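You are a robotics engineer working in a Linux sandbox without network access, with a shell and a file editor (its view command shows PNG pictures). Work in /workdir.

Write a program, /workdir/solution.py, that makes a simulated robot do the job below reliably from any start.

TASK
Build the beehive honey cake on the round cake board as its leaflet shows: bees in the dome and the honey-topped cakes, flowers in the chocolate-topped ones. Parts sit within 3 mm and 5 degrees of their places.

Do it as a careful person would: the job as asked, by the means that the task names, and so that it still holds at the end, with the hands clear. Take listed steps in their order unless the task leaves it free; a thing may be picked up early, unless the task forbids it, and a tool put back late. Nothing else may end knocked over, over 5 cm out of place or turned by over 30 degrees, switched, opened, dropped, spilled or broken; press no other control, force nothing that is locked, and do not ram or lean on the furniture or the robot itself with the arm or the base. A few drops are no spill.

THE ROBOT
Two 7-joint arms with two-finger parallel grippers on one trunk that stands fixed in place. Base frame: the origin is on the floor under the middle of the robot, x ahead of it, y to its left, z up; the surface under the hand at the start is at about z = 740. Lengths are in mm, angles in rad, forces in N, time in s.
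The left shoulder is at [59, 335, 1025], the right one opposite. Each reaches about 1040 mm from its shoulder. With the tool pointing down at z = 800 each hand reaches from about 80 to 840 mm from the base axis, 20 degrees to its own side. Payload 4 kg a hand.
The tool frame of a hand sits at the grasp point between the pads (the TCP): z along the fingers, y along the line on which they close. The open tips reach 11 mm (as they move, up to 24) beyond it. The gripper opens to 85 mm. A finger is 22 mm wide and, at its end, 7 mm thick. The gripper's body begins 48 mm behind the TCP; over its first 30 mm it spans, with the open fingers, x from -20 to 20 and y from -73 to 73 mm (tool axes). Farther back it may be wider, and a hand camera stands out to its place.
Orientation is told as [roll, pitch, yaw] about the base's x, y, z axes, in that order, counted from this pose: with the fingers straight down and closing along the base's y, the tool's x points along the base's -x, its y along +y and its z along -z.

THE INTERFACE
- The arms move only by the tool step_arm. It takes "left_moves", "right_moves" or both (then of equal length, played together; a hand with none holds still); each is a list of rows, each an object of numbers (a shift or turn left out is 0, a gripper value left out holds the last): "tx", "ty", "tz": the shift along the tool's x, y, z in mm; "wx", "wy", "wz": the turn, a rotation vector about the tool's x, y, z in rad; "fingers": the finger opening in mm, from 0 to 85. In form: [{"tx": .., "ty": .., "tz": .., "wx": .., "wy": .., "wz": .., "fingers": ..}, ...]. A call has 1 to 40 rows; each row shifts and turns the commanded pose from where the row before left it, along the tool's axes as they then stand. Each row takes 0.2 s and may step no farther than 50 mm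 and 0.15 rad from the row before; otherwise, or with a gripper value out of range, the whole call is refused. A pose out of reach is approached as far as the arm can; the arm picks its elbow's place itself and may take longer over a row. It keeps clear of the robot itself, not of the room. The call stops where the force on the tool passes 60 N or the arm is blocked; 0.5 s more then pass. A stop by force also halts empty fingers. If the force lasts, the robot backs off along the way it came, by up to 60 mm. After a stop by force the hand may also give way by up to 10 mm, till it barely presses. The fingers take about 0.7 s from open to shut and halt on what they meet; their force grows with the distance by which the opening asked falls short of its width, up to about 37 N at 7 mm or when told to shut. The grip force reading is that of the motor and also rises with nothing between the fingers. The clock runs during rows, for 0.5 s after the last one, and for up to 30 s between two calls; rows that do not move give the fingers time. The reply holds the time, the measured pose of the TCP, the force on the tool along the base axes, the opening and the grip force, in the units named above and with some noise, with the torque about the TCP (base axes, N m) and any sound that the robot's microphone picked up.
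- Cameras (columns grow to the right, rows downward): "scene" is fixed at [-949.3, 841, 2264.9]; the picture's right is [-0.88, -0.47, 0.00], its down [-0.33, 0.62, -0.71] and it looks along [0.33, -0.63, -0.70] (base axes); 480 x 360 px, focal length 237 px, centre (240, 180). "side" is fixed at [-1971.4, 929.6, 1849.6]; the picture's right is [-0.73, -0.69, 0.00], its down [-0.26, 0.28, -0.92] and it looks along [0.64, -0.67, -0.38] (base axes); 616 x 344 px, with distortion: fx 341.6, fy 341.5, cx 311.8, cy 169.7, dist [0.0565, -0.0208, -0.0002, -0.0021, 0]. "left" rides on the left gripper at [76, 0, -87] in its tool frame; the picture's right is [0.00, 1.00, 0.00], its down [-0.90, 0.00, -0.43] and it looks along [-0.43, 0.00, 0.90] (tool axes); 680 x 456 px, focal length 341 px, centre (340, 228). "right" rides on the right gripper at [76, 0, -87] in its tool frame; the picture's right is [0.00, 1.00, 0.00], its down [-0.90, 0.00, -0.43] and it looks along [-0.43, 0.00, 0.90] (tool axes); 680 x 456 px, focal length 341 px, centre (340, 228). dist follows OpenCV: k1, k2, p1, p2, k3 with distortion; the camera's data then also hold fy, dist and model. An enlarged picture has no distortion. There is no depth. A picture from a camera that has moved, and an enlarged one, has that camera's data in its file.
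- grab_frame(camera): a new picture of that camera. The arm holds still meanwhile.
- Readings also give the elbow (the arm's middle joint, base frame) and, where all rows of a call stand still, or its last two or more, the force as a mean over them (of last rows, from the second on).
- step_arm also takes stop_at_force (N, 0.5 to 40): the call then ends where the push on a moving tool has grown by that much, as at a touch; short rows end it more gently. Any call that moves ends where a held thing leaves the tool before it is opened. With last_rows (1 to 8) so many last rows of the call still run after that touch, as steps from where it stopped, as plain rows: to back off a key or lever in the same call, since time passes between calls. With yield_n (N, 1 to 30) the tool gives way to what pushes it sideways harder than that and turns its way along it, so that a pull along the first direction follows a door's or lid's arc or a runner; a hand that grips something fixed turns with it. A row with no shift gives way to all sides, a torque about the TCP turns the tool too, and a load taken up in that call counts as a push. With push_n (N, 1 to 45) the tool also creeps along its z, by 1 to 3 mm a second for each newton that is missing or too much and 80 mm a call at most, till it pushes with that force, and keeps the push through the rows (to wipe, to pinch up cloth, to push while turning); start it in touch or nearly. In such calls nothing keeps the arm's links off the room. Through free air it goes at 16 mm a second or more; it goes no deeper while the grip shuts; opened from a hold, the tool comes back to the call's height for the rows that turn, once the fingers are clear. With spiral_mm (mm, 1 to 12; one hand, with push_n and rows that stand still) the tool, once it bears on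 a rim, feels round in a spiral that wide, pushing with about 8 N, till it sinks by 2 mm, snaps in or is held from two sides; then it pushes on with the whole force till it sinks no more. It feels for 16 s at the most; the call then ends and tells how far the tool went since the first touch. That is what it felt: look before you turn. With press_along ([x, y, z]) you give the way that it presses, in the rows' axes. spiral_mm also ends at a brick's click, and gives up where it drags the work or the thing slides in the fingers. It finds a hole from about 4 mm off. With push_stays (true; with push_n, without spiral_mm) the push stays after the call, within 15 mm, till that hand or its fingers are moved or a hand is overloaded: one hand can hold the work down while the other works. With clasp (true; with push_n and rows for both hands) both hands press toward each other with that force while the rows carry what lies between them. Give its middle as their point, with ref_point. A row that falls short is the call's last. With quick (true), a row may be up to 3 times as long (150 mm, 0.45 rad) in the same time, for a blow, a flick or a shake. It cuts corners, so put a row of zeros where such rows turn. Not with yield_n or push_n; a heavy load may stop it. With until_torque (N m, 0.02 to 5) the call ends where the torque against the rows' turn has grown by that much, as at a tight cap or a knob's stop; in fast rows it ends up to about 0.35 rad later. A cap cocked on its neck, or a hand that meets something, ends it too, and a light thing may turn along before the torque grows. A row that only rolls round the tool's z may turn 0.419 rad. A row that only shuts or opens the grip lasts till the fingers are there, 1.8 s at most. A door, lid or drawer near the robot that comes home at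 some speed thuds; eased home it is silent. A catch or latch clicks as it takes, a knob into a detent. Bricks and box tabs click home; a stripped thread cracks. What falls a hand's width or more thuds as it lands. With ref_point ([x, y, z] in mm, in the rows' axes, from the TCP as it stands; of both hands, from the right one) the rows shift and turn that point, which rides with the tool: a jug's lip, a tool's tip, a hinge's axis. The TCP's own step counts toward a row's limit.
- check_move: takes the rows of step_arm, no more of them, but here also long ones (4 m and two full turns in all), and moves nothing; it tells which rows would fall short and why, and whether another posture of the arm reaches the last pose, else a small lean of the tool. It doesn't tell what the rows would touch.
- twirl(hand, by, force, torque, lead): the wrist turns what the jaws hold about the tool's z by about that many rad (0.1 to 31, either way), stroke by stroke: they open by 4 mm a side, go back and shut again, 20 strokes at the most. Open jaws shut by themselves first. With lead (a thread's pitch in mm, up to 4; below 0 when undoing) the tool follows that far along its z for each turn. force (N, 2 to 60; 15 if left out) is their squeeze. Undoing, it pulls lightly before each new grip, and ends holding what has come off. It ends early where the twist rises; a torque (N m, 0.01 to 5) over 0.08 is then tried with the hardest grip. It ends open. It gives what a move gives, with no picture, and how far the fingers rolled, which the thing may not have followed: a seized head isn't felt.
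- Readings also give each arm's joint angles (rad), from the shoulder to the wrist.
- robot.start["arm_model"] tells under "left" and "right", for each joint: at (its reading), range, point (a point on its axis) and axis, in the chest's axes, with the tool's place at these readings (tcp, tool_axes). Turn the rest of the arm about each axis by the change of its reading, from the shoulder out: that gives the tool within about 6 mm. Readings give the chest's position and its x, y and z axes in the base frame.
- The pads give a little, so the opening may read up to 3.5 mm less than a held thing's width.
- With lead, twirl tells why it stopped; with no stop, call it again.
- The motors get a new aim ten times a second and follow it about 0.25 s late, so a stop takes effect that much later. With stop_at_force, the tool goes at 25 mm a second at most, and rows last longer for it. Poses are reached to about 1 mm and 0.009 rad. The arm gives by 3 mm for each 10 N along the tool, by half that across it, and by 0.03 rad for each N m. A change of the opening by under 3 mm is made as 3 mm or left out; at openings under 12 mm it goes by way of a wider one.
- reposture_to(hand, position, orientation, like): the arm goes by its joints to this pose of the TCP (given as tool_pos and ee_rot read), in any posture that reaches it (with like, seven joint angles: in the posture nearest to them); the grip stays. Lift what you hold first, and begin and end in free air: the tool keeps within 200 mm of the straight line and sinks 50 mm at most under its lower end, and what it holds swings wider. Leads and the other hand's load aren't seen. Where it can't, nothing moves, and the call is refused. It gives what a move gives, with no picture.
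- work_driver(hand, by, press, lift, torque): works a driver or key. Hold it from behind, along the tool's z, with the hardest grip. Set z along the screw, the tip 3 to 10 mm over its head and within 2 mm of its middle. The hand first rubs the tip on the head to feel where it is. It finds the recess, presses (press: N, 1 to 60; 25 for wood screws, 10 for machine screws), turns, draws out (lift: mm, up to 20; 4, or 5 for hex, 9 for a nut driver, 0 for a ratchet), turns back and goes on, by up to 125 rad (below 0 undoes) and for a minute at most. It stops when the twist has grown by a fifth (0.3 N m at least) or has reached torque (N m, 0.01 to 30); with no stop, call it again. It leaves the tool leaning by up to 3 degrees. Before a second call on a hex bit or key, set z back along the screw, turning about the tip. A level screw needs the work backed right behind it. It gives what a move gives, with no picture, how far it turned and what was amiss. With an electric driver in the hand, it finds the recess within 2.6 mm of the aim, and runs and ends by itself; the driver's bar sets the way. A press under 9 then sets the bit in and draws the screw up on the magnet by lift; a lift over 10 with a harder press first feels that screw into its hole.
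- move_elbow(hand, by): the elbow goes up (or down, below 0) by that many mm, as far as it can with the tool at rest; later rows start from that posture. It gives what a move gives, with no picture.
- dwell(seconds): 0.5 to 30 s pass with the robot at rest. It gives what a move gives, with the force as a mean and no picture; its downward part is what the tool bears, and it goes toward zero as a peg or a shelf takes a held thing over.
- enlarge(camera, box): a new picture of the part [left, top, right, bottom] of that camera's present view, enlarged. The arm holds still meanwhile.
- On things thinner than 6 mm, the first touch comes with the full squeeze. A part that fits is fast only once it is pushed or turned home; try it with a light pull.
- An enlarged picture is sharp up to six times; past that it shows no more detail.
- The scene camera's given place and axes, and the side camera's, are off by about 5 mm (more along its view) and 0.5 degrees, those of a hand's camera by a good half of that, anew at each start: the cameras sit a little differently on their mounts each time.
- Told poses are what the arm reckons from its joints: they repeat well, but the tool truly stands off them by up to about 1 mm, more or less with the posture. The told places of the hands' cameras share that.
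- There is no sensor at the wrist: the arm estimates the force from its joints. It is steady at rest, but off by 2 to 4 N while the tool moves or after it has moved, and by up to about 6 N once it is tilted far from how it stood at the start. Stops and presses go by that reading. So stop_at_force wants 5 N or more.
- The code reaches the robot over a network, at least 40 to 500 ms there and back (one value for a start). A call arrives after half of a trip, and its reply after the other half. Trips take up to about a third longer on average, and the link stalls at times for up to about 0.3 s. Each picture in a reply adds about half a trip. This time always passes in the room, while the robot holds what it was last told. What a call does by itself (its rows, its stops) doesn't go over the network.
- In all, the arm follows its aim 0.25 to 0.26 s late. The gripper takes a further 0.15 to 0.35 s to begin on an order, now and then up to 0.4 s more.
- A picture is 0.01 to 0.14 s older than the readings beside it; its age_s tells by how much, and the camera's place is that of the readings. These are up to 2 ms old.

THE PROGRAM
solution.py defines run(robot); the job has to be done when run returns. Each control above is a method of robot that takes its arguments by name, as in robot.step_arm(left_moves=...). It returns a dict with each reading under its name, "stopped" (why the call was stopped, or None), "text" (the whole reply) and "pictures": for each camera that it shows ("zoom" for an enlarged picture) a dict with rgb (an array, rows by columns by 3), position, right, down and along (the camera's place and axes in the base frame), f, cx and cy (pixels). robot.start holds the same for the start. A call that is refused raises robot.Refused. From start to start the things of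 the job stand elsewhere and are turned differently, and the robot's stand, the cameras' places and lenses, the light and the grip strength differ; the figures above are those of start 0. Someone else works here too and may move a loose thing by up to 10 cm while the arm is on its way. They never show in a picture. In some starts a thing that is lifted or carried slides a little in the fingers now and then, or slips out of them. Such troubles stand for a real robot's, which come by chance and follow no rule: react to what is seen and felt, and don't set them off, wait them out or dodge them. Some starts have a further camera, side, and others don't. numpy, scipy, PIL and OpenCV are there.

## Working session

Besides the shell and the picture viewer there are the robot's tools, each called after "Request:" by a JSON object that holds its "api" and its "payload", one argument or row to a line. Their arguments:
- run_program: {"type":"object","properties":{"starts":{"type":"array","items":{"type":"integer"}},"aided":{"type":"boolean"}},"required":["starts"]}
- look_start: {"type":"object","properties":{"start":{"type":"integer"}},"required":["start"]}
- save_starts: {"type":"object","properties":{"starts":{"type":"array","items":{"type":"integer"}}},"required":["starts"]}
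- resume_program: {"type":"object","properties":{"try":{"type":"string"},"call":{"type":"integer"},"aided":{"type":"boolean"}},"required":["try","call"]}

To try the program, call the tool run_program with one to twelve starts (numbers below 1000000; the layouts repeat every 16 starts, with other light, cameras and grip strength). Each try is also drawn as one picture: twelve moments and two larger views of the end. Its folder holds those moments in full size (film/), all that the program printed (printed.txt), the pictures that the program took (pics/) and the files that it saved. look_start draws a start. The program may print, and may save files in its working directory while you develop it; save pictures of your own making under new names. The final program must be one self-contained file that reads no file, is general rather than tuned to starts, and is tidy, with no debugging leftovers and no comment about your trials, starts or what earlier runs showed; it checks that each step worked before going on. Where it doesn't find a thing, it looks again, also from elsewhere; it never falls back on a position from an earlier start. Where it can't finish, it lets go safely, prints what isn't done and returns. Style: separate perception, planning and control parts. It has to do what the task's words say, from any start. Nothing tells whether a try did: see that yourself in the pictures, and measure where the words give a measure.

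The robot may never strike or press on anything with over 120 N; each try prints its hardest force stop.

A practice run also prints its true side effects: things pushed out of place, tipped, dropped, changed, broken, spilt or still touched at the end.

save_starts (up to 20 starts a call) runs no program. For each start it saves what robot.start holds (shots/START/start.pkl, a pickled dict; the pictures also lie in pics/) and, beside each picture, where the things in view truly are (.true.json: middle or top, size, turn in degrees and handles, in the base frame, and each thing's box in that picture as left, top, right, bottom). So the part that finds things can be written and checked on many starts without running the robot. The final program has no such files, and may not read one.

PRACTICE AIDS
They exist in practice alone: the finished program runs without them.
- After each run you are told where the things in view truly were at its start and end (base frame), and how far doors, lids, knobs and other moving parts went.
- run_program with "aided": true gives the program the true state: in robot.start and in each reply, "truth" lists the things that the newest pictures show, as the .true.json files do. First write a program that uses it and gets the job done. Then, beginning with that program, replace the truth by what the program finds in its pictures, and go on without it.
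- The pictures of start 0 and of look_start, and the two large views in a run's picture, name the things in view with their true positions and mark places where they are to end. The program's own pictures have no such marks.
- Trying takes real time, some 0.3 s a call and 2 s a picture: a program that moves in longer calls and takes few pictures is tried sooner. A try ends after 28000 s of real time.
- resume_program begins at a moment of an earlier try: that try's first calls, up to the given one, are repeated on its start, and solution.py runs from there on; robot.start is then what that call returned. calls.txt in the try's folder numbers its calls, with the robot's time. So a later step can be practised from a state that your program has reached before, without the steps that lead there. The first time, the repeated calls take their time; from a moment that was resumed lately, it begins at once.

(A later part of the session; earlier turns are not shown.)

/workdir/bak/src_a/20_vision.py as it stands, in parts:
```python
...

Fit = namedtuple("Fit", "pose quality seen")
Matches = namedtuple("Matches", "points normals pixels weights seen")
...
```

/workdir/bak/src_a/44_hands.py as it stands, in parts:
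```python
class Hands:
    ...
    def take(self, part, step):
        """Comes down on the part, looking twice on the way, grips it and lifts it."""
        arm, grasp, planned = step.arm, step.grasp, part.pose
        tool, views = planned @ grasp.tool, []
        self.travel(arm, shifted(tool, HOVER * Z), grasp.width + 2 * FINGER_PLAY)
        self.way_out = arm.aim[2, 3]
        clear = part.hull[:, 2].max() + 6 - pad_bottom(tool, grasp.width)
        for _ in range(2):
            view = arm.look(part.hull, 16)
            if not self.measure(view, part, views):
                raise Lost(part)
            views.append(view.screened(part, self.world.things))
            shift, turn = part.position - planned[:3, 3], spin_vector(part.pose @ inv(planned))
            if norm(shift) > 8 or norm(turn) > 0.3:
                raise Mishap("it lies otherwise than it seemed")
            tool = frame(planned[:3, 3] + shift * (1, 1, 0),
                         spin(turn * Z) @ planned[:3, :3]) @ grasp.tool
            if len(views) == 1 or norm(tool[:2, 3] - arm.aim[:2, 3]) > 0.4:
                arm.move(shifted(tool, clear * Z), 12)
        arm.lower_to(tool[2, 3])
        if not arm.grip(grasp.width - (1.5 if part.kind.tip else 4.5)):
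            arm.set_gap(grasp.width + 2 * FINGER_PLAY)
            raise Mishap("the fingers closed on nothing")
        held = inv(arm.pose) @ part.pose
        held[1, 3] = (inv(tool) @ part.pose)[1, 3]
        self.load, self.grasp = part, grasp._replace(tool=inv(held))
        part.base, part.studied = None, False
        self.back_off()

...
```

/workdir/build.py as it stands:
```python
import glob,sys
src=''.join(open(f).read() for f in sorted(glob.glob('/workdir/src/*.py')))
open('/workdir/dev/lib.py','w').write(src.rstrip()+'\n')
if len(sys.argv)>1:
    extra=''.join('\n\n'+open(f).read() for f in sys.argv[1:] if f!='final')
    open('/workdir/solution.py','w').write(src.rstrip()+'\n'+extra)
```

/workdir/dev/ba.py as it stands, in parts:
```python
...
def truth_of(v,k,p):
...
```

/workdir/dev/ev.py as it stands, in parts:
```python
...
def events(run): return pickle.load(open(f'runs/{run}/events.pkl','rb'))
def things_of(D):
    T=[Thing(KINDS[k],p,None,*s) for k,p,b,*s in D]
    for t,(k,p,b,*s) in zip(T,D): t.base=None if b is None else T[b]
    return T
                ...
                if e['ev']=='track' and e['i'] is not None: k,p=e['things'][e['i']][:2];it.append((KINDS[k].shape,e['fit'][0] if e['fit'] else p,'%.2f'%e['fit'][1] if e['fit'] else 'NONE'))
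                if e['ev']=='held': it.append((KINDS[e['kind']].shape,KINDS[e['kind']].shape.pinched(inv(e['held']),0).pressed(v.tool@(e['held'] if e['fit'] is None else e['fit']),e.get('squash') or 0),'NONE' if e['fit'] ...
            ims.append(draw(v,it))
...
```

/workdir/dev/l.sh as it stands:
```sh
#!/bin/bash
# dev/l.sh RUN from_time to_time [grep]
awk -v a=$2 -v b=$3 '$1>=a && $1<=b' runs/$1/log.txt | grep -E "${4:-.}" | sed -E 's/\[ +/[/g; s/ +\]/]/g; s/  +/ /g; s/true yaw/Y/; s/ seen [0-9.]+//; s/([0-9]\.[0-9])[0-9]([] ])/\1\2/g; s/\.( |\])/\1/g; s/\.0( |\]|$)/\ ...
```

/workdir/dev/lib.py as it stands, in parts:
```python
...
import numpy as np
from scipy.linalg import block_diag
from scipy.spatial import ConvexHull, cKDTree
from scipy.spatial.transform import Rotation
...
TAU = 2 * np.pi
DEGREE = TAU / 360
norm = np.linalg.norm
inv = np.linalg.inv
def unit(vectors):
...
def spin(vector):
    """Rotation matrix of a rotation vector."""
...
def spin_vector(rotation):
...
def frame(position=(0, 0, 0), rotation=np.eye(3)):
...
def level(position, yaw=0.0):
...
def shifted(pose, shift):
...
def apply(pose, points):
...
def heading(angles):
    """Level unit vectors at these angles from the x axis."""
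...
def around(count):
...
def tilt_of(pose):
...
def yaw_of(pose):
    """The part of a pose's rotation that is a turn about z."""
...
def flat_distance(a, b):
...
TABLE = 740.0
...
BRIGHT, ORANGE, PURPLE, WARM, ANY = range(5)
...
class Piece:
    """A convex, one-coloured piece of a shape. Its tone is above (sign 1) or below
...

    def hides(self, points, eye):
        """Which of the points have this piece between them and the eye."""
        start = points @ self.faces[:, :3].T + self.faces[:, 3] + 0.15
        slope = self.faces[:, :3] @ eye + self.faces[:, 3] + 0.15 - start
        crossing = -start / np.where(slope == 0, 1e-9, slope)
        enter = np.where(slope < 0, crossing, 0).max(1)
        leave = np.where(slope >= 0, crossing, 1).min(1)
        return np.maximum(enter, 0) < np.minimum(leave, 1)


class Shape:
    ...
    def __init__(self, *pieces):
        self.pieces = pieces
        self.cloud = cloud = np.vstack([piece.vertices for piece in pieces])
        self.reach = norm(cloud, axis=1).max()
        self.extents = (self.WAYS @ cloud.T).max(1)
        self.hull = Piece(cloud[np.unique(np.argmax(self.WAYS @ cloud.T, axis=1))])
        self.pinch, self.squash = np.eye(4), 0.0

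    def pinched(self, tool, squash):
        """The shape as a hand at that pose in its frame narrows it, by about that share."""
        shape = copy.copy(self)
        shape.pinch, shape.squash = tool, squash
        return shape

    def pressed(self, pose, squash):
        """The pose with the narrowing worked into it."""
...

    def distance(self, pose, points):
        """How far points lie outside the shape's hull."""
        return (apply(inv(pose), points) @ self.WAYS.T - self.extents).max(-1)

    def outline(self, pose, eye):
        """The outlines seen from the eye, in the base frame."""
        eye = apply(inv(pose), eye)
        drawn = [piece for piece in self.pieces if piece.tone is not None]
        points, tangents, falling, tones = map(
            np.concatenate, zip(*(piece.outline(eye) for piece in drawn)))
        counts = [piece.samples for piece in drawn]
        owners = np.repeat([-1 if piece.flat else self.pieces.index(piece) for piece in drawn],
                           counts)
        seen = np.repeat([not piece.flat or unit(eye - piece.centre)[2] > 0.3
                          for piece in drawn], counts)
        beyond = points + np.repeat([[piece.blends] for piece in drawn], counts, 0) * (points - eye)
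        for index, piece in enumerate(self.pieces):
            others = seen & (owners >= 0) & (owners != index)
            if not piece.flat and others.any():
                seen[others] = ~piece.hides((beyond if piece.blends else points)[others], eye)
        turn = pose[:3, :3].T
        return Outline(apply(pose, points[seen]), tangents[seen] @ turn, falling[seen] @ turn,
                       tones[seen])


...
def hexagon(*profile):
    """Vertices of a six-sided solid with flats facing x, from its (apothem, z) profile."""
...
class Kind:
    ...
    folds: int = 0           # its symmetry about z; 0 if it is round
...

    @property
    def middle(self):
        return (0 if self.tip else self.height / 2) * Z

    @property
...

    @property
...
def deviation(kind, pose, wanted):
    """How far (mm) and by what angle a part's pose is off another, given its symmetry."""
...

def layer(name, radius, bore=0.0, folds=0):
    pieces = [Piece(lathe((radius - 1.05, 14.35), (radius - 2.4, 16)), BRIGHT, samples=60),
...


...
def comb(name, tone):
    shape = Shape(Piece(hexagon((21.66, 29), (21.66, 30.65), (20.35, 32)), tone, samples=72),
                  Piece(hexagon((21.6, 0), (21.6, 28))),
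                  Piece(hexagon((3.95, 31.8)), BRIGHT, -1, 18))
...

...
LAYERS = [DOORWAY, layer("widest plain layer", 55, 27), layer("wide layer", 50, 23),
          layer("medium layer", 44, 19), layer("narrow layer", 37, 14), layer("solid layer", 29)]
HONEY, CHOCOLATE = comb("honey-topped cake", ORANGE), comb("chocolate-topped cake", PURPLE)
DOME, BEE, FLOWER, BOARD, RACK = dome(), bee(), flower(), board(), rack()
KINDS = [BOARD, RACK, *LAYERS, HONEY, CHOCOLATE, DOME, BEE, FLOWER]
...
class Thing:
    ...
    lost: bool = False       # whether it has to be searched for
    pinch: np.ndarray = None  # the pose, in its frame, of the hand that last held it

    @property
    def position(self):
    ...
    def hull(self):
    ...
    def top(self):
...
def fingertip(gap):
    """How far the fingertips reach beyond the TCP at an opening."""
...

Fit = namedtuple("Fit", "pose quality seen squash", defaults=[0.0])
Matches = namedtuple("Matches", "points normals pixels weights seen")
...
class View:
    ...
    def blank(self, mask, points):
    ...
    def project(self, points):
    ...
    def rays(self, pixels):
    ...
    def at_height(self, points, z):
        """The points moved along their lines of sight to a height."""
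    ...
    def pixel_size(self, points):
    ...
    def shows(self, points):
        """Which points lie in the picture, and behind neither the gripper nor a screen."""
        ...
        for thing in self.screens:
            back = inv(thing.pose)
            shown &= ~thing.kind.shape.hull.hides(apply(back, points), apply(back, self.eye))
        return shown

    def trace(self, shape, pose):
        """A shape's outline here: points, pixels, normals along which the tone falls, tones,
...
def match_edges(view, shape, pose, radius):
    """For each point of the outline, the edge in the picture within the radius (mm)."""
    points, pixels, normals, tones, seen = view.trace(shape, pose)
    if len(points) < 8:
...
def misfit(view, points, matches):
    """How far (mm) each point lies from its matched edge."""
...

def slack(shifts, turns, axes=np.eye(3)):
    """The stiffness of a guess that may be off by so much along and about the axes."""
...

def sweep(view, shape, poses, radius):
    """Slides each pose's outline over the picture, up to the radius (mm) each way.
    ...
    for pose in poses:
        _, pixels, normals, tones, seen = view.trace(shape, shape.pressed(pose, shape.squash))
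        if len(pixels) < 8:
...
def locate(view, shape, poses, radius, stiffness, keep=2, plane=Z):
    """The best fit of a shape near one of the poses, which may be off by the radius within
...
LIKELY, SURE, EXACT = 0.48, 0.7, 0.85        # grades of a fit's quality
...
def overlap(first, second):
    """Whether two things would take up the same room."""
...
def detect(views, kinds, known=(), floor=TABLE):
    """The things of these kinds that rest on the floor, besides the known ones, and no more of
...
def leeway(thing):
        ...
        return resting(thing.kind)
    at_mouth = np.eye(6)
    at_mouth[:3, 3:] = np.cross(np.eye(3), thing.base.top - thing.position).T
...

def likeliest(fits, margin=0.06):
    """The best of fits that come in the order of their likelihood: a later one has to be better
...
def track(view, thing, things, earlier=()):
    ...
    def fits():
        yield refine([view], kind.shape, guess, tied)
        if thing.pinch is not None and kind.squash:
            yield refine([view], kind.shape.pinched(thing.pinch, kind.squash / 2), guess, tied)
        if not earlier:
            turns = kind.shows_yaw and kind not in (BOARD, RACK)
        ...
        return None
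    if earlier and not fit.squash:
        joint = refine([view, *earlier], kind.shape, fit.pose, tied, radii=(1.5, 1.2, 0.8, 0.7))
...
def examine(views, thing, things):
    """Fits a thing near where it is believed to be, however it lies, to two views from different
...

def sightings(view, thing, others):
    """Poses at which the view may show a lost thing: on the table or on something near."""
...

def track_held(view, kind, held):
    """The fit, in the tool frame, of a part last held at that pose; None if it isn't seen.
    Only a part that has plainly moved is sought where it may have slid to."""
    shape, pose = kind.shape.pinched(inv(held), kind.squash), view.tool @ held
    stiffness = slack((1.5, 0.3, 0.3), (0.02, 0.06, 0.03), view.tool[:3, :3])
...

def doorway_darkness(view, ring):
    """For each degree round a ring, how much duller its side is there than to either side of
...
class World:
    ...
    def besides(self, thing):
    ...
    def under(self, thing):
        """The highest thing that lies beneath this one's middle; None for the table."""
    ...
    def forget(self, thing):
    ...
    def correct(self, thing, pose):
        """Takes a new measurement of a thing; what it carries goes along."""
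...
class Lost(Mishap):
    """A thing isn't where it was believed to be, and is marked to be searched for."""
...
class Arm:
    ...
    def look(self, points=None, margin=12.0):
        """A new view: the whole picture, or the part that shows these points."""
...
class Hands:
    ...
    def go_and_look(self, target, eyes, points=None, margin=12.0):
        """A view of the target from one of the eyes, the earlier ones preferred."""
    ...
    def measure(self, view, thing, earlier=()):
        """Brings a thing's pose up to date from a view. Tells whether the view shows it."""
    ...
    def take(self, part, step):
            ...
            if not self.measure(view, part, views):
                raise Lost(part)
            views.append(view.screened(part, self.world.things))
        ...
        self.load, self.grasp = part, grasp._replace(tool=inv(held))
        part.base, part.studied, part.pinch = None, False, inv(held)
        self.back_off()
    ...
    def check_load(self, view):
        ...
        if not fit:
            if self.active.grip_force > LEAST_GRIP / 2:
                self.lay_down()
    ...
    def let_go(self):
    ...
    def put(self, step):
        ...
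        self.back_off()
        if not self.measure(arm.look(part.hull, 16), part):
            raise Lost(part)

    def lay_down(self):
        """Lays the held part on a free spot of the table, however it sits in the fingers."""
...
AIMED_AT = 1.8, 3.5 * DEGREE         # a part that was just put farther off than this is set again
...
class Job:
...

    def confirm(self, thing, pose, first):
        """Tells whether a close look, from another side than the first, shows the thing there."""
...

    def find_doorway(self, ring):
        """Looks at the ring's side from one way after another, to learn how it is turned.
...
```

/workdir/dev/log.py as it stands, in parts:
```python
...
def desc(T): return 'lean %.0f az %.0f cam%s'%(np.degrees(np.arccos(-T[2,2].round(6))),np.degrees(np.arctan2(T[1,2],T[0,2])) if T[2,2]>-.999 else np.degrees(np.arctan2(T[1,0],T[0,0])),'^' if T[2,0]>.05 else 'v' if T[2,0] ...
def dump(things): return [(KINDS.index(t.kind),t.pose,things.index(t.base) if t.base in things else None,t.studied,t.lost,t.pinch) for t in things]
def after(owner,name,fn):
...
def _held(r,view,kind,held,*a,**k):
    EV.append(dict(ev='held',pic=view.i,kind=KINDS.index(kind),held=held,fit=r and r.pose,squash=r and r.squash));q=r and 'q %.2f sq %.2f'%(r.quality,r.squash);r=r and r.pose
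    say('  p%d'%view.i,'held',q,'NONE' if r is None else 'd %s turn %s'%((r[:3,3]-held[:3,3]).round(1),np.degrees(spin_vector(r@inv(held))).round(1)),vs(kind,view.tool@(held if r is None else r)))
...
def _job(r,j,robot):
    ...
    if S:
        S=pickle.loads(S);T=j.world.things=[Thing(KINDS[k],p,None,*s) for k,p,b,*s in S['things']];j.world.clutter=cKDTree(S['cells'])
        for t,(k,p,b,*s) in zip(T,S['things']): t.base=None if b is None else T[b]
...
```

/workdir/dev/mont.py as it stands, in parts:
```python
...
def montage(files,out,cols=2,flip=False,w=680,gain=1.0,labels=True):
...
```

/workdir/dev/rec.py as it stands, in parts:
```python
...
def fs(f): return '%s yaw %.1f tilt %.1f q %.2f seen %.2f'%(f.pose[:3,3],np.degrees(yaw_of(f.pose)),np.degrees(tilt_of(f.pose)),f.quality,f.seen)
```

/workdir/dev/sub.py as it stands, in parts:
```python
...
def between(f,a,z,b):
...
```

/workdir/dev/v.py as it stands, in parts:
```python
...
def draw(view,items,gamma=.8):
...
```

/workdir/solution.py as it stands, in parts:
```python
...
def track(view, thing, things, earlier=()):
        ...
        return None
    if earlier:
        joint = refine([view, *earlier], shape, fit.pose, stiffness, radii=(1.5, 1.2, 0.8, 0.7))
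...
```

```bash
cd /workdir; python3 - <<'E'
from dev.sub import *
between('10','        self.pinch, self.squash = np.eye(4), 0.0','    def distance','''        self.squash = np.eye(4)

    def pinched(self, tool, share):
        """The shape as a hand at that pose in its frame narrows it, to that share of its width."""
        shape = copy.copy(self)
        shape.squash = tool @ np.diag([1, share, 1, 1]) @ inv(tool)
        return shape

''')
sub('10','''        eye = apply(inv(pose), eye)
        drawn''','''        pose = pose @ self.squash
        eye = apply(inv(pose), eye)
        drawn''')
between('10','''    @property
    def squash(self):''','''    @property
    def shows_yaw''','')
sub('10','''    pinch: np.ndarray = None  # the pose, in its frame, of the hand that last held it
''','')
sub('44','part.base, part.studied, part.pinch = None, False, inv(held)','part.base, part.studied = None, False')
sub('20','"pose quality seen squash", defaults=[0.0])','"pose quality seen")')
between('20','def slack(','def sweep(','''def slack(shifts, turns, axes=np.eye(3), lever=np.zeros(3)):
    """The stiffness of a guess that may be off by so much along and about the axes, at the point
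    that the lever leads to from its origin."""
    motion = np.kron(np.eye(2), axes.T)
    motion[:3, 3:] = axes.T @ np.cross(np.eye(3), lever).T
    return motion.T / np.square([*shifts, *turns]) @ motion


def refine(views, shape, pose, stiffness, radii=(2.5, 1.5, 1.0, 0.7, 0.7)):
    """Fits a pose to the edges in the views, tied to the guess with that stiffness."""
    guess, quality, seen = pose, 0.0, 0.0
    for radius in radii:
        found = [(view, match_edges(view, shape, pose, radius)) for view in views]
        found = [(view, matches, apply(inv(pose), matches.points))
                 for view, matches in found if matches]
        if not found:
            return Fit(pose, 0.0, 0.0)
        for _ in range(3):
            drift = np.r_[pose[:3, 3] - guess[:3, 3], spin_vector(pose @ inv(guess))]
            system, load, shares = stiffness, stiffness @ drift, []
            for view, matches, local in found:
                points = apply(pose, local)
                errors, grain = misfit(view, points, matches), view.pixel_size(points)
                slant = ((view.project(points) - view.centre) * matches.normals).sum(1)
                pull = np.c_[matches.normals, -slant / view.focal] @ view.pose[:3, :3].T
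                rates, noise = np.c_[pull, np.cross(points - pose[:3, 3], pull)], 0.12 + 0.3 * grain
                trust = matches.weights / (1 + (errors / np.maximum(noise, radius / 4)) ** 2)
                weighted = rates.T * trust * 40 / len(points) / noise ** 2
                system, load = system + weighted @ rates, load + weighted @ errors
                shares.append(np.mean(matches.weights * (abs(errors) < 0.3 + 0.7 * grain)))
            change = -np.linalg.solve(system, load)
            pose = frame(pose[:3, 3] + change[:3], spin(change[3:]) @ pose[:3, :3])
        quality, seen = np.mean(shares), max(matches.seen for _, matches, _ in found)
    return Fit(pose, quality, seen)


''')
sub('20','view.trace(shape, shape.pressed(pose, shape.squash))','view.trace(shape, pose)')
sub('00','from scipy.linalg import block_diag\n','')
between('27','    at_mouth = np.eye(6)','def likeliest','''    return slack((0.7, 0.7, 0.5), (0.015, 0.015, 0.3), lever=thing.base.top - thing.position)


''')
between('27','        if thing.pinch is not None','        if not earlier:','')
sub('27','if earlier and not fit.squash:','if earlier:')
between('27','    shape, pose = kind.shape.pinched(inv(held)','def doorway_darkness(','''    soft = not (kind.tip or kind.held_inside)
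    shape = kind.shape.pinched(inv(held), np.clip(view.gap / 2 / kind.radius, 0.8, 1) if soft else 1)
    pose = view.tool @ held
    pivot = view.tool @ frame(held[:3, 3] if kind.tip else (fingertip(view.gap) - 10) * Z)
    stiffness = slack((1.5, 0.3, 0.3), (0.02, 0.06, 0.03), pivot[:3, :3], pivot[:3, 3] - pose[:3, 3])
    if not kind.shows_yaw:
        stiffness = stiffness + slack((1e3,) * 3, (1e3, 1e3, 1e-3), pose[:3, :3])
    fit = refine([view], shape, pose, stiffness, (3, 2.5, 1.5, 1.0, 0.7, 0.7))
    stayed = np.less(deviation(kind, fit.pose, pose), (2, 5 * DEGREE)).all()
    if fit.quality < (EXACT if not stayed else SURE + 0.1 if kind.tip else SURE - 0.1):
        slid = [shifted(pivot @ frame(rotation=spin(turn * Y)) @ inv(pivot) @ pose, -sink * Z)
                for sink in (0, 3, 6) for turn in np.arange(-5, 6) * (0.25 if kind.tip else 0.1)]
        other = locate(view, shape, slid, 8, stiffness / 9, keep=4)
        if deviation(kind, other.pose, pose)[0] < 12:
            fit = likeliest([fit, other])
    return fit._replace(pose=inv(view.tool) @ fit.pose) if fit.quality > LIKELY else None


''')
# dev helpers
sub('dev/ev.py',"T=[Thing(KINDS[k],p,None,*s) for","T=[Thing(KINDS[k],p,None,*s[:2]) for")
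sub('dev/ev.py',"(KINDS[e['kind']].shape,KINDS[e['kind']].shape.pinched(inv(e['held']),0).pressed(v.tool@(e['held'] if e['fit'] is None else e['fit']),e.get('squash') or 0),","((k:=KINDS[e['kind']]).shape.pinched(inv(e['held']),1 if k.tip or k.held_inside else v.gap/2/k.radius),v.tool@(e['held'] if e['fit'] is None else e['fit']),")
sub('dev/log.py',",t.lost,t.pinch)",",t.lost)")
sub('dev/log.py',",squash=r and r.squash));q=r and 'q %.2f sq %.2f'%(r.quality,r.squash)","));q=r and 'q %.2f'%r.quality")
sub('dev/log.py',"[Thing(KINDS[k],p,None,*s) for","[Thing(KINDS[k],p,None,*s[:2]) for")
E
python3 build.py; cat > dev/q5.py <<'E'
from dev.ba import *
import collections
def mid(kind,pose):
    h=kind.shape.cloud;return apply(pose,(h.min(0)+h.max(0))/2)
for variant in (0,1):
  if variant:
    for k in(HONEY,CHOCOLATE): k.shape=Shape(k.shape.pieces[0],Piece(k.shape.pieces[1].vertices,ANY,samples=48,blends=True),k.shape.pieces[2])
  st=collections.defaultdict(list)
  for run,n in(('017_start10',125),('017_start11',999),('013_start2',999)):
    R=Run(run);last=-9
    for e in events(run):
        if e['ev']!='held' or e['pic']>n: continue
        k=KINDS[e['kind']];first=e['pic']!=last+1;last=e['pic']
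        if k.tip or k.held_inside or not first or variant and k.count==1: continue
        v=R[e['pic']];f=track_held(v,k,e['held']);p=v.tool@f.pose;u=truth_of(v,k,p);d=mid(k,p)-u['centre']
        st[k.name].append('%.1f,%+.1f,%d%+.0f/q%.0f'%(norm(d[:2]),d[2],u['tilt'],tilt_of(p)/DEGREE-u['tilt'],100*f.quality))
  for k,a in st.items(): print(k,*a)
E
python3 -m dev.q5
```

```text
narrow layer 0.9,+0.6,0+1/q99 0.7,+0.9,0+0/q100 0.2,+0.0,0+0/q93
solid layer 0.1,-0.6,0+1/q98 0.8,+0.4,0+1/q100 0.7,-0.8,0+1/q100
dome 0.5,-0.7,0+0/q80 0.3,-0.0,0+0/q85 1.0,-0.7,1-0/q85
honey-topped cake 0.3,+0.1,0+2/q73 1.4,+0.4,1-0/q97 0.9,-0.4,0+0/q77 1.6,+0.8,1+0/q97 1.0,+0.3,0+1/q94 0.8,-0.4,0+0/q100 0.5,-0.1,0+1/q78 0.9,+0.6,0+0/q94 0.9,+1.5,0+2/q100 0.7,+1.1,0+1/q95 0.2,+0.4,0+1/q85
chocolate-topped cake 0.3,-0.4,0+1/q90 0.3,-0.1,0+1/q95 1.2,+0.3,0+1/q94 0.3,-0.2,0+0/q88 2.9,+3.9,6+4/q89 1.7,+1.8,5+5/q88 0.9,-0.1,0+1/q90 0.3,-0.1,0+1/q94 0.3,+0.5,0+1/q96 0.9,-0.7,0+1/q98
honey-topped cake 0.1,-0.1,0+1/q76 1.3,+0.3,1-0/q97 1.2,-0.1,0+1/q80 1.3,+0.5,1+1/q97 1.0,+0.3,0+1/q95 0.5,-0.5,0+0/q95 0.2,-0.3,0+1/q73 0.8,+0.5,0+0/q95 0.3,+1.0,0+1/q99 0.5,+0.5,0+0/q96 0.2,+0.2,0+0/q87
chocolate-topped cake 0.4,-0.6,0+1/q92 0.4,-0.2,0+1/q94 0.8,+0.6,0+0/q95 0.3,-0.2,0+0/q91 0.6,+0.2,6+1/q92 0.5,-0.9,5+1/q93 0.9,-0.0,0+0/q92 0.2,-0.3,0+1/q95 0.3,+0.2,0+0/q96 1.0,-0.6,0+2/q99
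```

```bash
cd /workdir; python3 - <<'E'
from dev.sub import *
sub('10','Piece(hexagon((21.6, 0), (21.6, 28))),','Piece(hexagon((21.6, 0), (21.6, 28)), ANY, samples=48, blends=True),')
E
python3 build.py; cat > dev/c1.py <<'E'
from dev.ev import *
for run in ('016_start2','016_start6','016_start7','017_start0','017_start10','017_start11'):
    S=pickle.load(open(min(glob.glob(f'runs/{run}/ck*.pkl'),key=lambda f:int(f.split('ck')[-1][:-4])),'rb'));T=things_of(S['things']);R=Run(run);D={}
    for i in range(10,42,2):
        v=R[i];L=np.log(v.rgb/v.grey)
        for t in T:
            if t.kind in(BEE,HONEY,DOME,RACK,BOARD,FLOWER,CHOCOLATE,LAYERS[1]) and v.shows(t.hull).all() and norm(t.position-v.eye)<520:
                m=np.ones(v.size[::-1],np.uint8);v.blank(m,t.hull);D.setdefault(t.kind.name[:7],[]).append(L[m==0])
    print(run,'grey %.0f'%v.grey)
    for k,a in sorted(D.items()):
        r,g,b=np.vstack(a).T;s=(g-b>.45) if k!='sugar f' else (r-g>.08)&(g-b<.06)
        if s.sum()>20: print('   %-8s %2.0f%%'%(k,100*s.mean()),'r-g',np.percentile((r-g)[s],(5,50,95)),'hue',np.percentile(((r-g)/(g-b if k!='sugar f' else 1))[s],(1,10,50,90)),'g-b',np.percentile((g-b)[s],(10,50,90)))
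E
python3 -m dev.c1 | sed -E 's/\[ +/[/g; s/ +\]/]/g; s/  +/ /g; s/0\./\./g' | grep -v -E "board|widest"; dev/l.sh 017_start10 0 9999 'detect|MISHAP the sugar bee' | head -14 | cut -c1-100
```

```text
016_start2 grey 83
 chocola 5% r-g [.3 .36 .42] hue [.56 .64 .72 .79] g-b [.46 .49 .55]
 dome 88% r-g [.26 .4 .47] hue [.31 .33 .4 .56] g-b [.55 .95 1.33]
 honey-t 73% r-g [.14 .32 .43] hue [.19 .28 .41 .65] g-b [.48 .71 .96]
 rack 1% r-g [.31 .42 .56] hue [.54 .59 .66 .85] g-b [.47 .62 .75]
 sugar b 40% r-g [.05 .13 .23] hue [.04 .1 .18 .29] g-b [.52 .71 1.03]
 sugar f 75% r-g [.13 .29 .43] hue [.1 .16 .29 .4] g-b [-.13 -.1 -.03]
016_start6 grey 70
 chocola 4% r-g [.33 .38 .44] hue [.63 .66 .73 .83] g-b [.46 .5 .59]
 dome 89% r-g [.38 .45 .52] hue [.33 .37 .47 .63] g-b [.64 .99 1.35]
 honey-t 80% r-g [.37 .46 .49] hue [.27 .31 .4 .63] g-b [.63 1.18 1.51]
 rack 1% r-g [.31 .43 .68] hue [.5 .57 .66 .78] g-b [.47 .65 .97]
 sugar b 42% r-g [.18 .23 .31] hue [.18 .22 .27 .38] g-b [.56 .85 1.22]
 sugar f 80% r-g [.22 .46 .54] hue [.13 .27 .46 .52] g-b [-.17 -.12 -.04]
016_start7 grey 76
 chocola 4% r-g [.33 .39 .46] hue [.65 .69 .77 .84] g-b [.46 .49 .57]
 dome 90% r-g [.37 .44 .52] hue [.26 .31 .38 .58] g-b [.69 1.2 1.54]
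 honey-t 75% r-g [.33 .41 .46] hue [.29 .33 .5 .79] g-b [.51 .77 1.27]
 rack 1% r-g [.3 .38 .53] hue [.47 .52 .6 .65] g-b [.46 .61 .97]
 sugar b 41% r-g [.11 .2 .27] hue [.09 .15 .22 .35] g-b [.53 .87 1.29]
 sugar f 80% r-g [.18 .4 .5] hue [.11 .22 .4 .49] g-b [-.15 -.11 -.03]
017_start0 grey 85
 chocola 2% r-g [.32 .38 .47] hue [.63 .65 .75 .85] g-b [.46 .5 .59]
 dome 88% r-g [.41 .48 .53] hue [.34 .39 .49 .68] g-b [.64 1. 1.3]
 honey-t 68% r-g [.3 .44 .5] hue [.23 .3 .43 .73] g-b [.53 .99 1.48]
 rack 1% r-g [.3 .37 .58] hue [.47 .52 .61 .67] g-b [.47 .62 .92]
 sugar b 43% r-g [.2 .25 .31] hue [.2 .23 .29 .4] g-b [.56 .87 1.16]
 sugar f 74% r-g [.16 .39 .51] hue [.1 .21 .39 .5] g-b [-.15 -.1 -.02]
017_start10 grey 69
 chocola 3% r-g [.34 .38 .43] hue [.64 .68 .75 .81] g-b [.46 .5 .58]
 dome 88% r-g [.37 .46 .5] hue [.25 .3 .38 .6] g-b [.66 1.24 1.56]
 honey-t 80% r-g [.34 .43 .48] hue [.23 .27 .35 .57] g-b [.63 1.25 1.62]
 rack 1% r-g [.31 .4 .59] hue [.53 .57 .65 .73] g-b [.48 .62 .87]
 sugar b 43% r-g [.09 .21 .29] hue [.1 .15 .23 .33] g-b [.54 .86 1.29]
 sugar f 72% r-g [.16 .38 .51] hue [.1 .2 .38 .49] g-b [-.16 -.12 -.04]
017_start11 grey 83
 chocola 2% r-g [.33 .38 .44] hue [.65 .69 .75 .82] g-b [.46 .49 .57]
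 dome 76% r-g [.31 .41 .49] hue [.3 .35 .42 .64] g-b [.54 .95 1.29]
 honey-t 74% r-g [.26 .39 .44] hue [.28 .31 .37 .56] g-b [.6 .99 1.23]
 rack 0% r-g [.29 .33 .39] hue [.55 .58 .64 .68] g-b [.47 .52 .6]
 sugar b 41% r-g [.07 .16 .25] hue [.08 .13 .19 .31] g-b [.52 .77 1.12]
 sugar f 74% r-g [.13 .28 .4] hue [.1 .16 .28 .38] g-b [-.13 -.09 -.03]
 89 c77 detect p40 12s ('missing', [])
 650 c391 MISHAP the sugar bee isn't where it was
 650 c392 detect p138 0s []
 650 c392 detect p138 0s []
 650 c392 detect p138 0s []
 650 c392 detect p138 0s []
 650 c392 detect p138 0s []
 650 c392 detect p138 0s []
 650 c392 detect p138 0s []
 650 c392 detect p138 0s []
 666 c394 detect p139 0s []
 666 c394 detect p139 3s [('sugar bee', [675.0, -101.0, 773])]
 666 c394 detect p139 3s [('sugar bee', [672.0, -97.0, 783])]
 666 c394 detect p139 4s []
```

```bash
cd /workdir; python3 - <<'E'
from dev.sub import *
between('27','def sightings(','def track_held(','''def colour_marks(view, kind, others):
    """Pixels at which the view shows a bee's stripes or a flower's pink, the plainest first."""
    red, green, blue = np.moveaxis(np.log(view.rgb / view.grey), -1, 0)
    span = max(2.0, 6 * view.focal / (view.eye[2] - TABLE))
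    if kind is BEE:
        yellow = np.float32((green - blue > 0.4) & (red - green < 0.36)) * np.exp(green)
        bridged = cv2.morphologyEx(yellow, cv2.MORPH_CLOSE, np.ones((int(span) | 1,) * 2))
        marks = np.maximum(0.75 * bridged - np.exp(green), 0) * 4
    else:
        marks = np.float32((red - green > 0.1) & (green - blue < -0.02) & (red > 0.3))
    for other in others:
        if other.kind is kind:
            view.blank(marks, other.hull)
    marks = cv2.GaussianBlur(marks * view.clear, (0, 0), span)
    peaks = (marks > 0.04) & (marks == cv2.dilate(marks, np.ones((int(5 * span),) * 2)))
    return np.argwhere(peaks)[np.argsort(-marks[peaks]), ::-1]


def sightings(view, thing, others):
    """Poses near which the view may show a lost thing, on the table or on another thing."""
    kind = thing.kind
    if kind.tip:
        for ray in view.rays(colour_marks(view, kind, others)[:3]):
            line = view.at_height(view.eye + ray, np.arange(TABLE + 160, TABLE + 6, -2)[:, None])
            landed = [(other.kind.shape.distance(other.pose, line) < 7) for other in others]
            yield level(line[np.argmax(np.any([*landed, line[:, 2] < TABLE + kind.seat + 4], axis=0))])
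        return
    below = [other for other in others if kind is not BOARD and not other.kind.tip
             and flat_distance(other.position, thing.position) < other.kind.radius + 60]
    for floor in sorted({TABLE, *(round(other.top[2]) for other in below)}):
        bases = [other for other in below if round(other.top[2]) == floor]
        known = [other for other in others if other.top[2] > floor + 8 or other.kind is kind]
        for found in detect([view], [kind], known, floor):
            if not bases or any(flat_distance(base.position, found.position) < base.kind.radius
                                for base in bases):
                yield found.pose if kind.shows_yaw else level(found.position, yaw_of(thing.pose))


''')
sub('10','''    @property
    def in_hole(self):''','''    def hides(self, points, eye):
        back = inv(self.pose)
        return self.kind.shape.hull.hides(apply(back, points), apply(back, eye))

    @property
    def in_hole(self):''')
sub('20','''            back = inv(thing.pose)
            shown &= ~thing.kind.shape.hull.hides(apply(back, points), apply(back, self.eye))
''','''            shown &= ~thing.hides(points, self.eye)
''')
between('50','    def confirm(','    def find_doorway','''    def study(self, thing, pose):
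        """Looks for a thing near a pose, closely and from two sides. Tells whether it is there."""
        guess, others, views = replace(thing, pose=pose), self.world.besides(thing), []
        eyes = [guess.position + 70 * way + (-back, 0, 180 + thing.kind.radius)
                for back in (0, 70, 140) for way in heading(around(6) + TAU / 4)]
        eyes.sort(key=lambda eye: round(sum(other.hides(guess.hull, eye).mean() for other in others), 1))
        for _ in range(2):
            views.append(self.hands.go_and_look(guess.position, eyes, guess.hull, 22))
            eyes = [eye for eye in eyes if norm(eye - views[0].eye) > 110]
        fit = examine(views, guess, others)
        if not fit or any(overlap(Thing(thing.kind, fit.pose), other)
                          for other in others if other.kind is thing.kind and not other.lost):
            return False
        self.world.correct(thing, fit.pose)
        thing.base, thing.studied, thing.lost = self.world.under(thing), False, False
        return True

    def search(self, thing):
        """Finds a lost thing again: where it lay, then from above round there.
        If it is nowhere near, it is forgotten."""
        last, tried = np.r_[thing.position[:2], TABLE], []
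        with suppress(Mishap):
            if thing.position[2] < thing.floor + 35 and self.study(thing, thing.pose):
                return
        for offset in [0 * X, *(110 * heading(around(4)))]:
            with suppress(Mishap):
                eyes = [last + offset + (-back, 0, 300) for back in (0, 100, 200)]
                view = self.hands.go_and_look(last + offset, eyes)
                for pose in sightings(view, thing, self.world.besides(thing)):
                    if all(norm(pose[:3, 3] - point) > 8 for point in tried):
                        tried.append(pose[:3, 3])
                        if self.study(thing, pose):
                            return
        self.world.forget(thing)

''')
sub('44','''        if not self.measure(arm.look(part.hull, 16), part):
            raise Lost(part)''','''        if not (self.measure(arm.look(part.hull, 16), part) and within(AIMED_AT, kind, part.pose, pose)):
            raise Lost(part)''')
between('44','            if self.active.grip_force','            raise Lost(part)','''            if self.active.pinching or part.kind.held_inside:
                self.lay_down()
            else:
                self.let_go()
''')
E
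cat > dev/c2.py <<'E'
# colour marks: hide each topper in turn from the world, and see whether sightings gives it
from dev.ev import *
for run in ('016_start2','016_start6','016_start7','017_start0','017_start10','017_start11'):
    S=pickle.load(open(min(glob.glob(f'runs/{run}/ck*.pkl'),key=lambda f:int(f.split('ck')[-1][:-4])),'rb'));T=things_of(S['things']);R=Run(run);out={BEE:[0,0,0,[]],FLOWER:[0,0,0,[]]}
    for i in range(10,42,2):
        v=R[i]
        for k in out: out[k][2]+=len(colour_marks(v,k,T))
        for t in T:
            if t.kind.tip and v.shows(t.hull).all() and norm(t.position-v.eye)<430:
                P=list(sightings(v,t,[o for o in T if o is not t]));d=min([norm(p[:3,3]-t.position) for p in P]+[999]);out[t.kind][int(d>30)]+=1
                if d<30: out[t.kind][3].append(round(d))
    print(run,[(k.name[6:],'hit/miss/false',o[:3],max(o[3]+[0])) for k,o in out.items()])
E
python3 - <<'E'
from dev.sub import *
sub('10','''def layer(name''','''def within(limits, kind, pose, wanted):
    return np.less(deviation(kind, pose, wanted), limits).all()


def layer(name''')
sub('27','stayed = np.less(deviation(kind, fit.pose, pose), (2, 5 * DEGREE)).all()','stayed = within((2, 5 * DEGREE), kind, fit.pose, pose)')
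E
python3 build.py; python3 -m dev.c2
```

```text
016_start2 [('bee', 'hit/miss/false', [4, 1, 3], 2), ('flower', 'hit/miss/false', [6, 0, 1], 19)]
016_start6 [('bee', 'hit/miss/false', [4, 0, 21], 2), ('flower', 'hit/miss/false', [5, 0, 5], 18)]
016_start7 [('bee', 'hit/miss/false', [0, 4, 7], 0), ('flower', 'hit/miss/false', [6, 0, 4], 20)]
017_start0 [('bee', 'hit/miss/false', [5, 1, 18], 2), ('flower', 'hit/miss/false', [5, 0, 8], 19)]
017_start10 [('bee', 'hit/miss/false', [4, 0, 11], 3), ('flower', 'hit/miss/false', [5, 0, 12], 20)]
017_start11 [('bee', 'hit/miss/false', [4, 1, 0], 2), ('flower', 'hit/miss/false', [4, 0, 3], 18)]
```

```bash
cd /workdir; python3 - <<'E'
from dev.sub import *
between('27','def colour_marks(','    below = [other','''def colour_marks(view, kind, others):
    """Pixels at which the view shows a topper's colour where the other things don't account for
    it, or a bee's stripes; the plainest first."""
    red, green, blue = np.moveaxis(np.log(view.rgb / view.grey), -1, 0)
    span = max(2.0, 6 * view.focal / (view.eye[2] - TABLE))
    if kind is BEE:
        marks = np.float32((green - blue > 0.45) & (red - green < 0.34) & (green > 0))
        bridged = cv2.morphologyEx(marks * np.exp(green), cv2.MORPH_CLOSE, np.ones((int(span) | 1,) * 2))
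        for other in others:
            if other.kind not in (BOARD, RACK):
                view.blank(marks, other.hull + 4 * unit(other.hull - other.hull.mean(0)))
        marks += 4 * np.maximum(0.75 * bridged - np.exp(green), 0)
    else:
        marks = np.float32((red - green > 0.1) & (green - blue < -0.02) & (red > 0.3))
    for other in others:
        if other.kind is kind:
            view.blank(marks, other.hull)
    marks = cv2.GaussianBlur(marks * view.clear, (0, 0), span)
    peaks = (marks > 0.07) & (marks == cv2.dilate(marks, np.ones((int(5 * span),) * 2)))
    return np.argwhere(peaks)[np.argsort(-marks[peaks]), ::-1]


def sightings(view, thing, others):
    """Poses near which the view may show a lost thing, on the table or on another thing."""
    kind = thing.kind
    if kind.tip:
        for ray in view.rays(colour_marks(view, kind, others)[:3]):
            line = view.at_height(view.eye + ray, np.arange(TABLE + 160, TABLE, -2)[:, None])
            landed = [other.kind.shape.distance(other.pose, line) < 7 for other in others]
            landed.append(line[:, 2] < TABLE + (9 if kind is BEE else 21))
            yield level(line[np.argmax(np.any(landed, axis=0))])
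        return
''')
E
python3 build.py; python3 -m dev.c2; cat > dev/c3.py <<'E'
from dev.ev import *
run='017_start10';R=Run(run);E=events(run);e=[e for e in E if e['pic']==137 and e['ev']=='track'][0];T=things_of(e['things']);t=T[e['i']];O=[o for o in T if o is not t];ims=[]
print(t.position)
for i in range(138,157):
    v=R[i]
    if v.focal<400:
        P=list(sightings(v,t,O));print(i,[p[:3,3].round().tolist() for p in P]);im=draw(v,[])
        for p in P: cv2.circle(im,tuple(v.project(p[:3,3]).astype(int).tolist()),18,(0,0,255),1)
        ims.append(im)
montage(ims[1:3],'view/a.png',cols=2,w=600)
E
python3 -m dev.c3
```

```text
016_start2 [('bee', 'hit/miss/false', [5, 0, 2116], 2), ('flower', 'hit/miss/false', [6, 0, 0], 11)]
016_start6 [('bee', 'hit/miss/false', [4, 0, 321], 1), ('flower', 'hit/miss/false', [5, 0, 4], 9)]
016_start7 [('bee', 'hit/miss/false', [4, 0, 1218], 4), ('flower', 'hit/miss/false', [6, 0, 4], 11)]
017_start0 [('bee', 'hit/miss/false', [6, 0, 1204], 2), ('flower', 'hit/miss/false', [5, 0, 3], 9)]
017_start10 [('bee', 'hit/miss/false', [4, 0, 963], 3), ('flower', 'hit/miss/false', [5, 0, 9], 10)]
017_start11 [('bee', 'hit/miss/false', [5, 0, 1214], 4), ('flower', 'hit/miss/false', [4, 0, 3], 8)]
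[589.55   9.05 824.97]
138 []
139 [[649.0, 13.0, 772.0]]
140 [[647.0, 14.0, 772.0]]
141 [[651.0, 10.0, 772.0]]
143 []
144 [[651.0, 16.0, 772.0]]
149 [[360.0, -128.0, 748.0]]
150 [[650.0, 14.0, 772.0]]
152 [[359.0, -131.0, 748.0], [653.0, 11.0, 772.0]]
```

View /workdir/view/a.png

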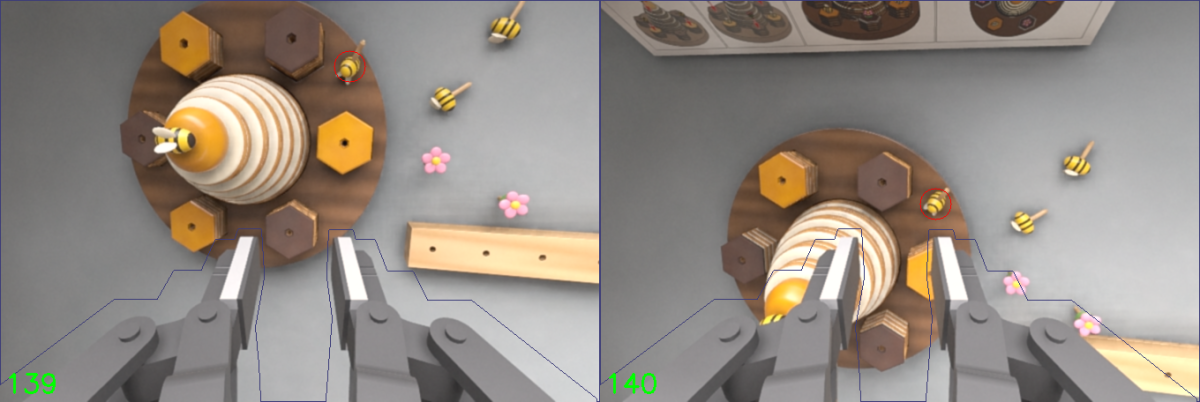

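```bash
cd /workdir; python3 - <<'E'
from dev.sub import *
sub('27','''    marks = cv2.GaussianBlur(marks * view.clear, (0, 0), span)
    peaks = (marks > 0.07)''','''    marks = cv2.GaussianBlur(marks * view.clear, (0, 0), span)
    marks -= 1.5 * cv2.GaussianBlur(marks, (0, 0), 3 * span)
    peaks = (marks > 0.05)''')
E
python3 build.py; python3 -m dev.c2; cat > dev/c4.py <<'E'
from dev.ba import *
def mid(kind,pose):
    h=kind.shape.cloud;return apply(pose,(h.min(0)+h.max(0))/2)
def go(run,ev,a,b,pose=None):
    R=Run(run);e=[e for e in events(run) if e['pic']==ev and e['ev']=='track'][0];T=things_of(e['things']);t=T[e['i']];O=[o for o in T if o is not t]
    if pose is not None: t.pose=pose
    V=[R[a],R[b]];t0=time.time();f=examine(V,t,O);ang=np.degrees(np.arccos(unit(t.position-V[0].eye)@unit(t.position-V[1].eye)));u=truth_of(V[0],t.kind,t.pose)
    print(ev,a,b,t.kind.name[:9],'ang %.0f %.0fs'%(ang,time.time()-t0),f and fs(f),f and u and ((mid(t.kind,f.pose)-u['centre']).round(1),u['tilt']))
r='017_start10'
go(r,137,139,141,level((649,13,772)));go(r,137,140,144,level((649,13,772)));go(r,137,139,141)
for ev in(87,97,249,262,292,305,317): go(r,ev,ev,ev+1)
r='013_start2'
for ev in(132,149,165,175,185): go(r,ev,ev,ev+1)
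E
python3 -m dev.c4
```

```text
016_start2 [('bee', 'hit/miss/false', [5, 0, 25], 2), ('flower', 'hit/miss/false', [6, 0, 1], 11)]
016_start6 [('bee', 'hit/miss/false', [4, 0, 35], 1), ('flower', 'hit/miss/false', [5, 0, 4], 9)]
016_start7 [('bee', 'hit/miss/false', [4, 0, 25], 4), ('flower', 'hit/miss/false', [6, 0, 4], 12)]
017_start0 [('bee', 'hit/miss/false', [6, 0, 26], 2), ('flower', 'hit/miss/false', [5, 0, 3], 10)]
017_start10 [('bee', 'hit/miss/false', [4, 0, 24], 3), ('flower', 'hit/miss/false', [5, 0, 9], 10)]
017_start11 [('bee', 'hit/miss/false', [5, 0, 14], 4), ('flower', 'hit/miss/false', [4, 0, 3], 8)]
137 139 141 sugar bee ang 22 16s [649.49  12.98 774.24] yaw 146.3 tilt 133.3 q 0.83 seen 0.99 (array([-36.5, 124.3,  31.8]), 90)
137 140 144 sugar bee ang 31 17s [649.9   12.79 775.14] yaw 143.9 tilt 134.0 q 0.82 seen 0.99 (array([-36.2, 124.1,  32.7]), 90)
137 139 141 sugar bee ang 27 15s None None
87 87 88 honey-top ang 3 2s [669.38 157.79 765.5 ] yaw 29.7 tilt 10.7 q 0.83 seen 0.99 (array([0.2, 0. , 1.2]), 11)
97 97 98 honey-top ang 4 0s [592.6   21.26 765.48] yaw 151.0 tilt 12.0 q 0.93 seen 0.99 (array([1.1, 0.3, 1.1]), 11)
249 249 250 honey-top ang 22 1s [585.37  15.78 768.98] yaw 37.2 tilt 28.9 q 0.87 seen 0.99 (array([-0.7,  0.1, -1. ]), 30)
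262 262 263 honey-top ang 13 2s [587.27  15.97 767.53] yaw 32.9 tilt 28.3 q 0.83 seen 0.99 (array([ 0. , -0.6, -2.4]), 29)
292 292 293 honey-top ang 5 1s [586.82  17.9  769.06] yaw 34.9 tilt 31.0 q 0.90 seen 0.99 (array([ 0.8, -0.3, -1.2]), 32)
305 305 306 honey-top ang 25 1s [586.58  13.6  768.66] yaw 32.3 tilt 25.3 q 0.93 seen 0.99 (array([ 0.8, -0.2,  0.1]), 26)
317 317 318 honey-top ang 11 1s [590.13  16.13 768.83] yaw 33.6 tilt 28.5 q 0.87 seen 0.99 (array([ 0.3, -0.5, -1.1]), 29)
132 132 133 sugar bee ang 0 19s [623.99  65.8  857.03] yaw 152.3 tilt 38.9 q 0.61 seen 0.19 (array([ -2. ,  29.1, -30.1]), 44)/workdir/dev/lib.py:724: RuntimeWarning: invalid value encountered in divide
  origin = view.eye + ray * ((pose[:3, 3] - view.eye) @ plane) / (ray @ plane)
/workdir/dev/lib.py:146: RuntimeWarning: invalid value encountered in cast
  first, second = (self.vertices[loop[at.astype(int) + i]] for i in (0, 1))
Traceback (most recent call last):
  File "/workdir/dev/c4.py", line 13, in <module>
    for ev in(132,149,165,175,185): go(r,ev,ev,ev+1)
                                    ~~^^^^^^^^^^^^^^
  File "/workdir/dev/c4.py", line 7, in go
    V=[R[a],R[b]];t0=time.time();f=examine(V,t,O);ang=np.degrees(np.arccos(unit(t.position-V[0].eye)@unit(t.position-V[1].eye)));u=truth_of(V[0],t.kind,t.pose)
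                                   ~~~~~~~^^^^^^^
  File "/workdir/dev/lib.py", line 996, in examine
    fit = likeliest(fits())
  File "/workdir/dev/lib.py", line 928, in likeliest
    for fit in fits:
               ^^^^
  File "/workdir/dev/lib.py", line 991, in fits
    yield triangulate(*views, kind, thing.pose)
          ~~~~~~~~~~~^^^^^^^^^^^^^^^^^^^^^^^^^^
  File "/workdir/dev/lib.py", line 975, in triangulate
    rough = locate(second, kind.shape, [pose], 15, slack((0.3,) * 3, (0.01,) * 3),
  File "/workdir/dev/lib.py", line 725, in locate
    fits.append(refine([view], shape, frame(origin, pose[:3, :3]), stiffness))
                ~~~~~~^^^^^^^^^^^^^^^^^^^^^^^^^^^^^^^^^^^^^^^^^^^^^^^^^^^^^^^
  File "/workdir/dev/lib.py", line 667, in refine
    found = [(view, match_edges(view, shape, pose, radius)) for view in views]
                    ~~~~~~~~~~~^^^^^^^^^^^^^^^^^^^^^^^^^^^
  File "/workdir/dev/lib.py", line 624, in match_edges
    points, pixels, normals, tones, seen = view.trace(shape, pose)
                                           ~~~~~~~~~~^^^^^^^^^^^^^
  File "/workdir/dev/lib.py", line 613, in trace
    points, tangents, falling, tones = shape.outline(pose, self.eye)
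                                       ~~~~~~~~~~~~~^^^^^^^^^^^^^^^^
  File "/workdir/dev/lib.py", line 189, in outline
    np.concatenate, zip(*(piece.outline(eye) for piece in drawn)))
                    ~~~^^^^^^^^^^^^^^^^^^^^^^^^^^^^^^^^^^^^^^^^^^
  File "/workdir/dev/lib.py", line 189, in <genexpr>
    np.concatenate, zip(*(piece.outline(eye) for piece in drawn)))
                          ~~~~~~~~~~~~~^^^^^
  File "/workdir/dev/lib.py", line 146, in outline
    first, second = (self.vertices[loop[at.astype(int) + i]] for i in (0, 1))
    ^^^^^^^^^^^^^
  File "/workdir/dev/lib.py", line 146, in <genexpr>
    first, second = (self.vertices[loop[at.astype(int) + i]] for i in (0, 1))
                                   ~~~~^^^^^^^^^^^^^^^^^^^^
IndexError: index -9223372036854775808 is out of bounds for axis 0 with size 2
```

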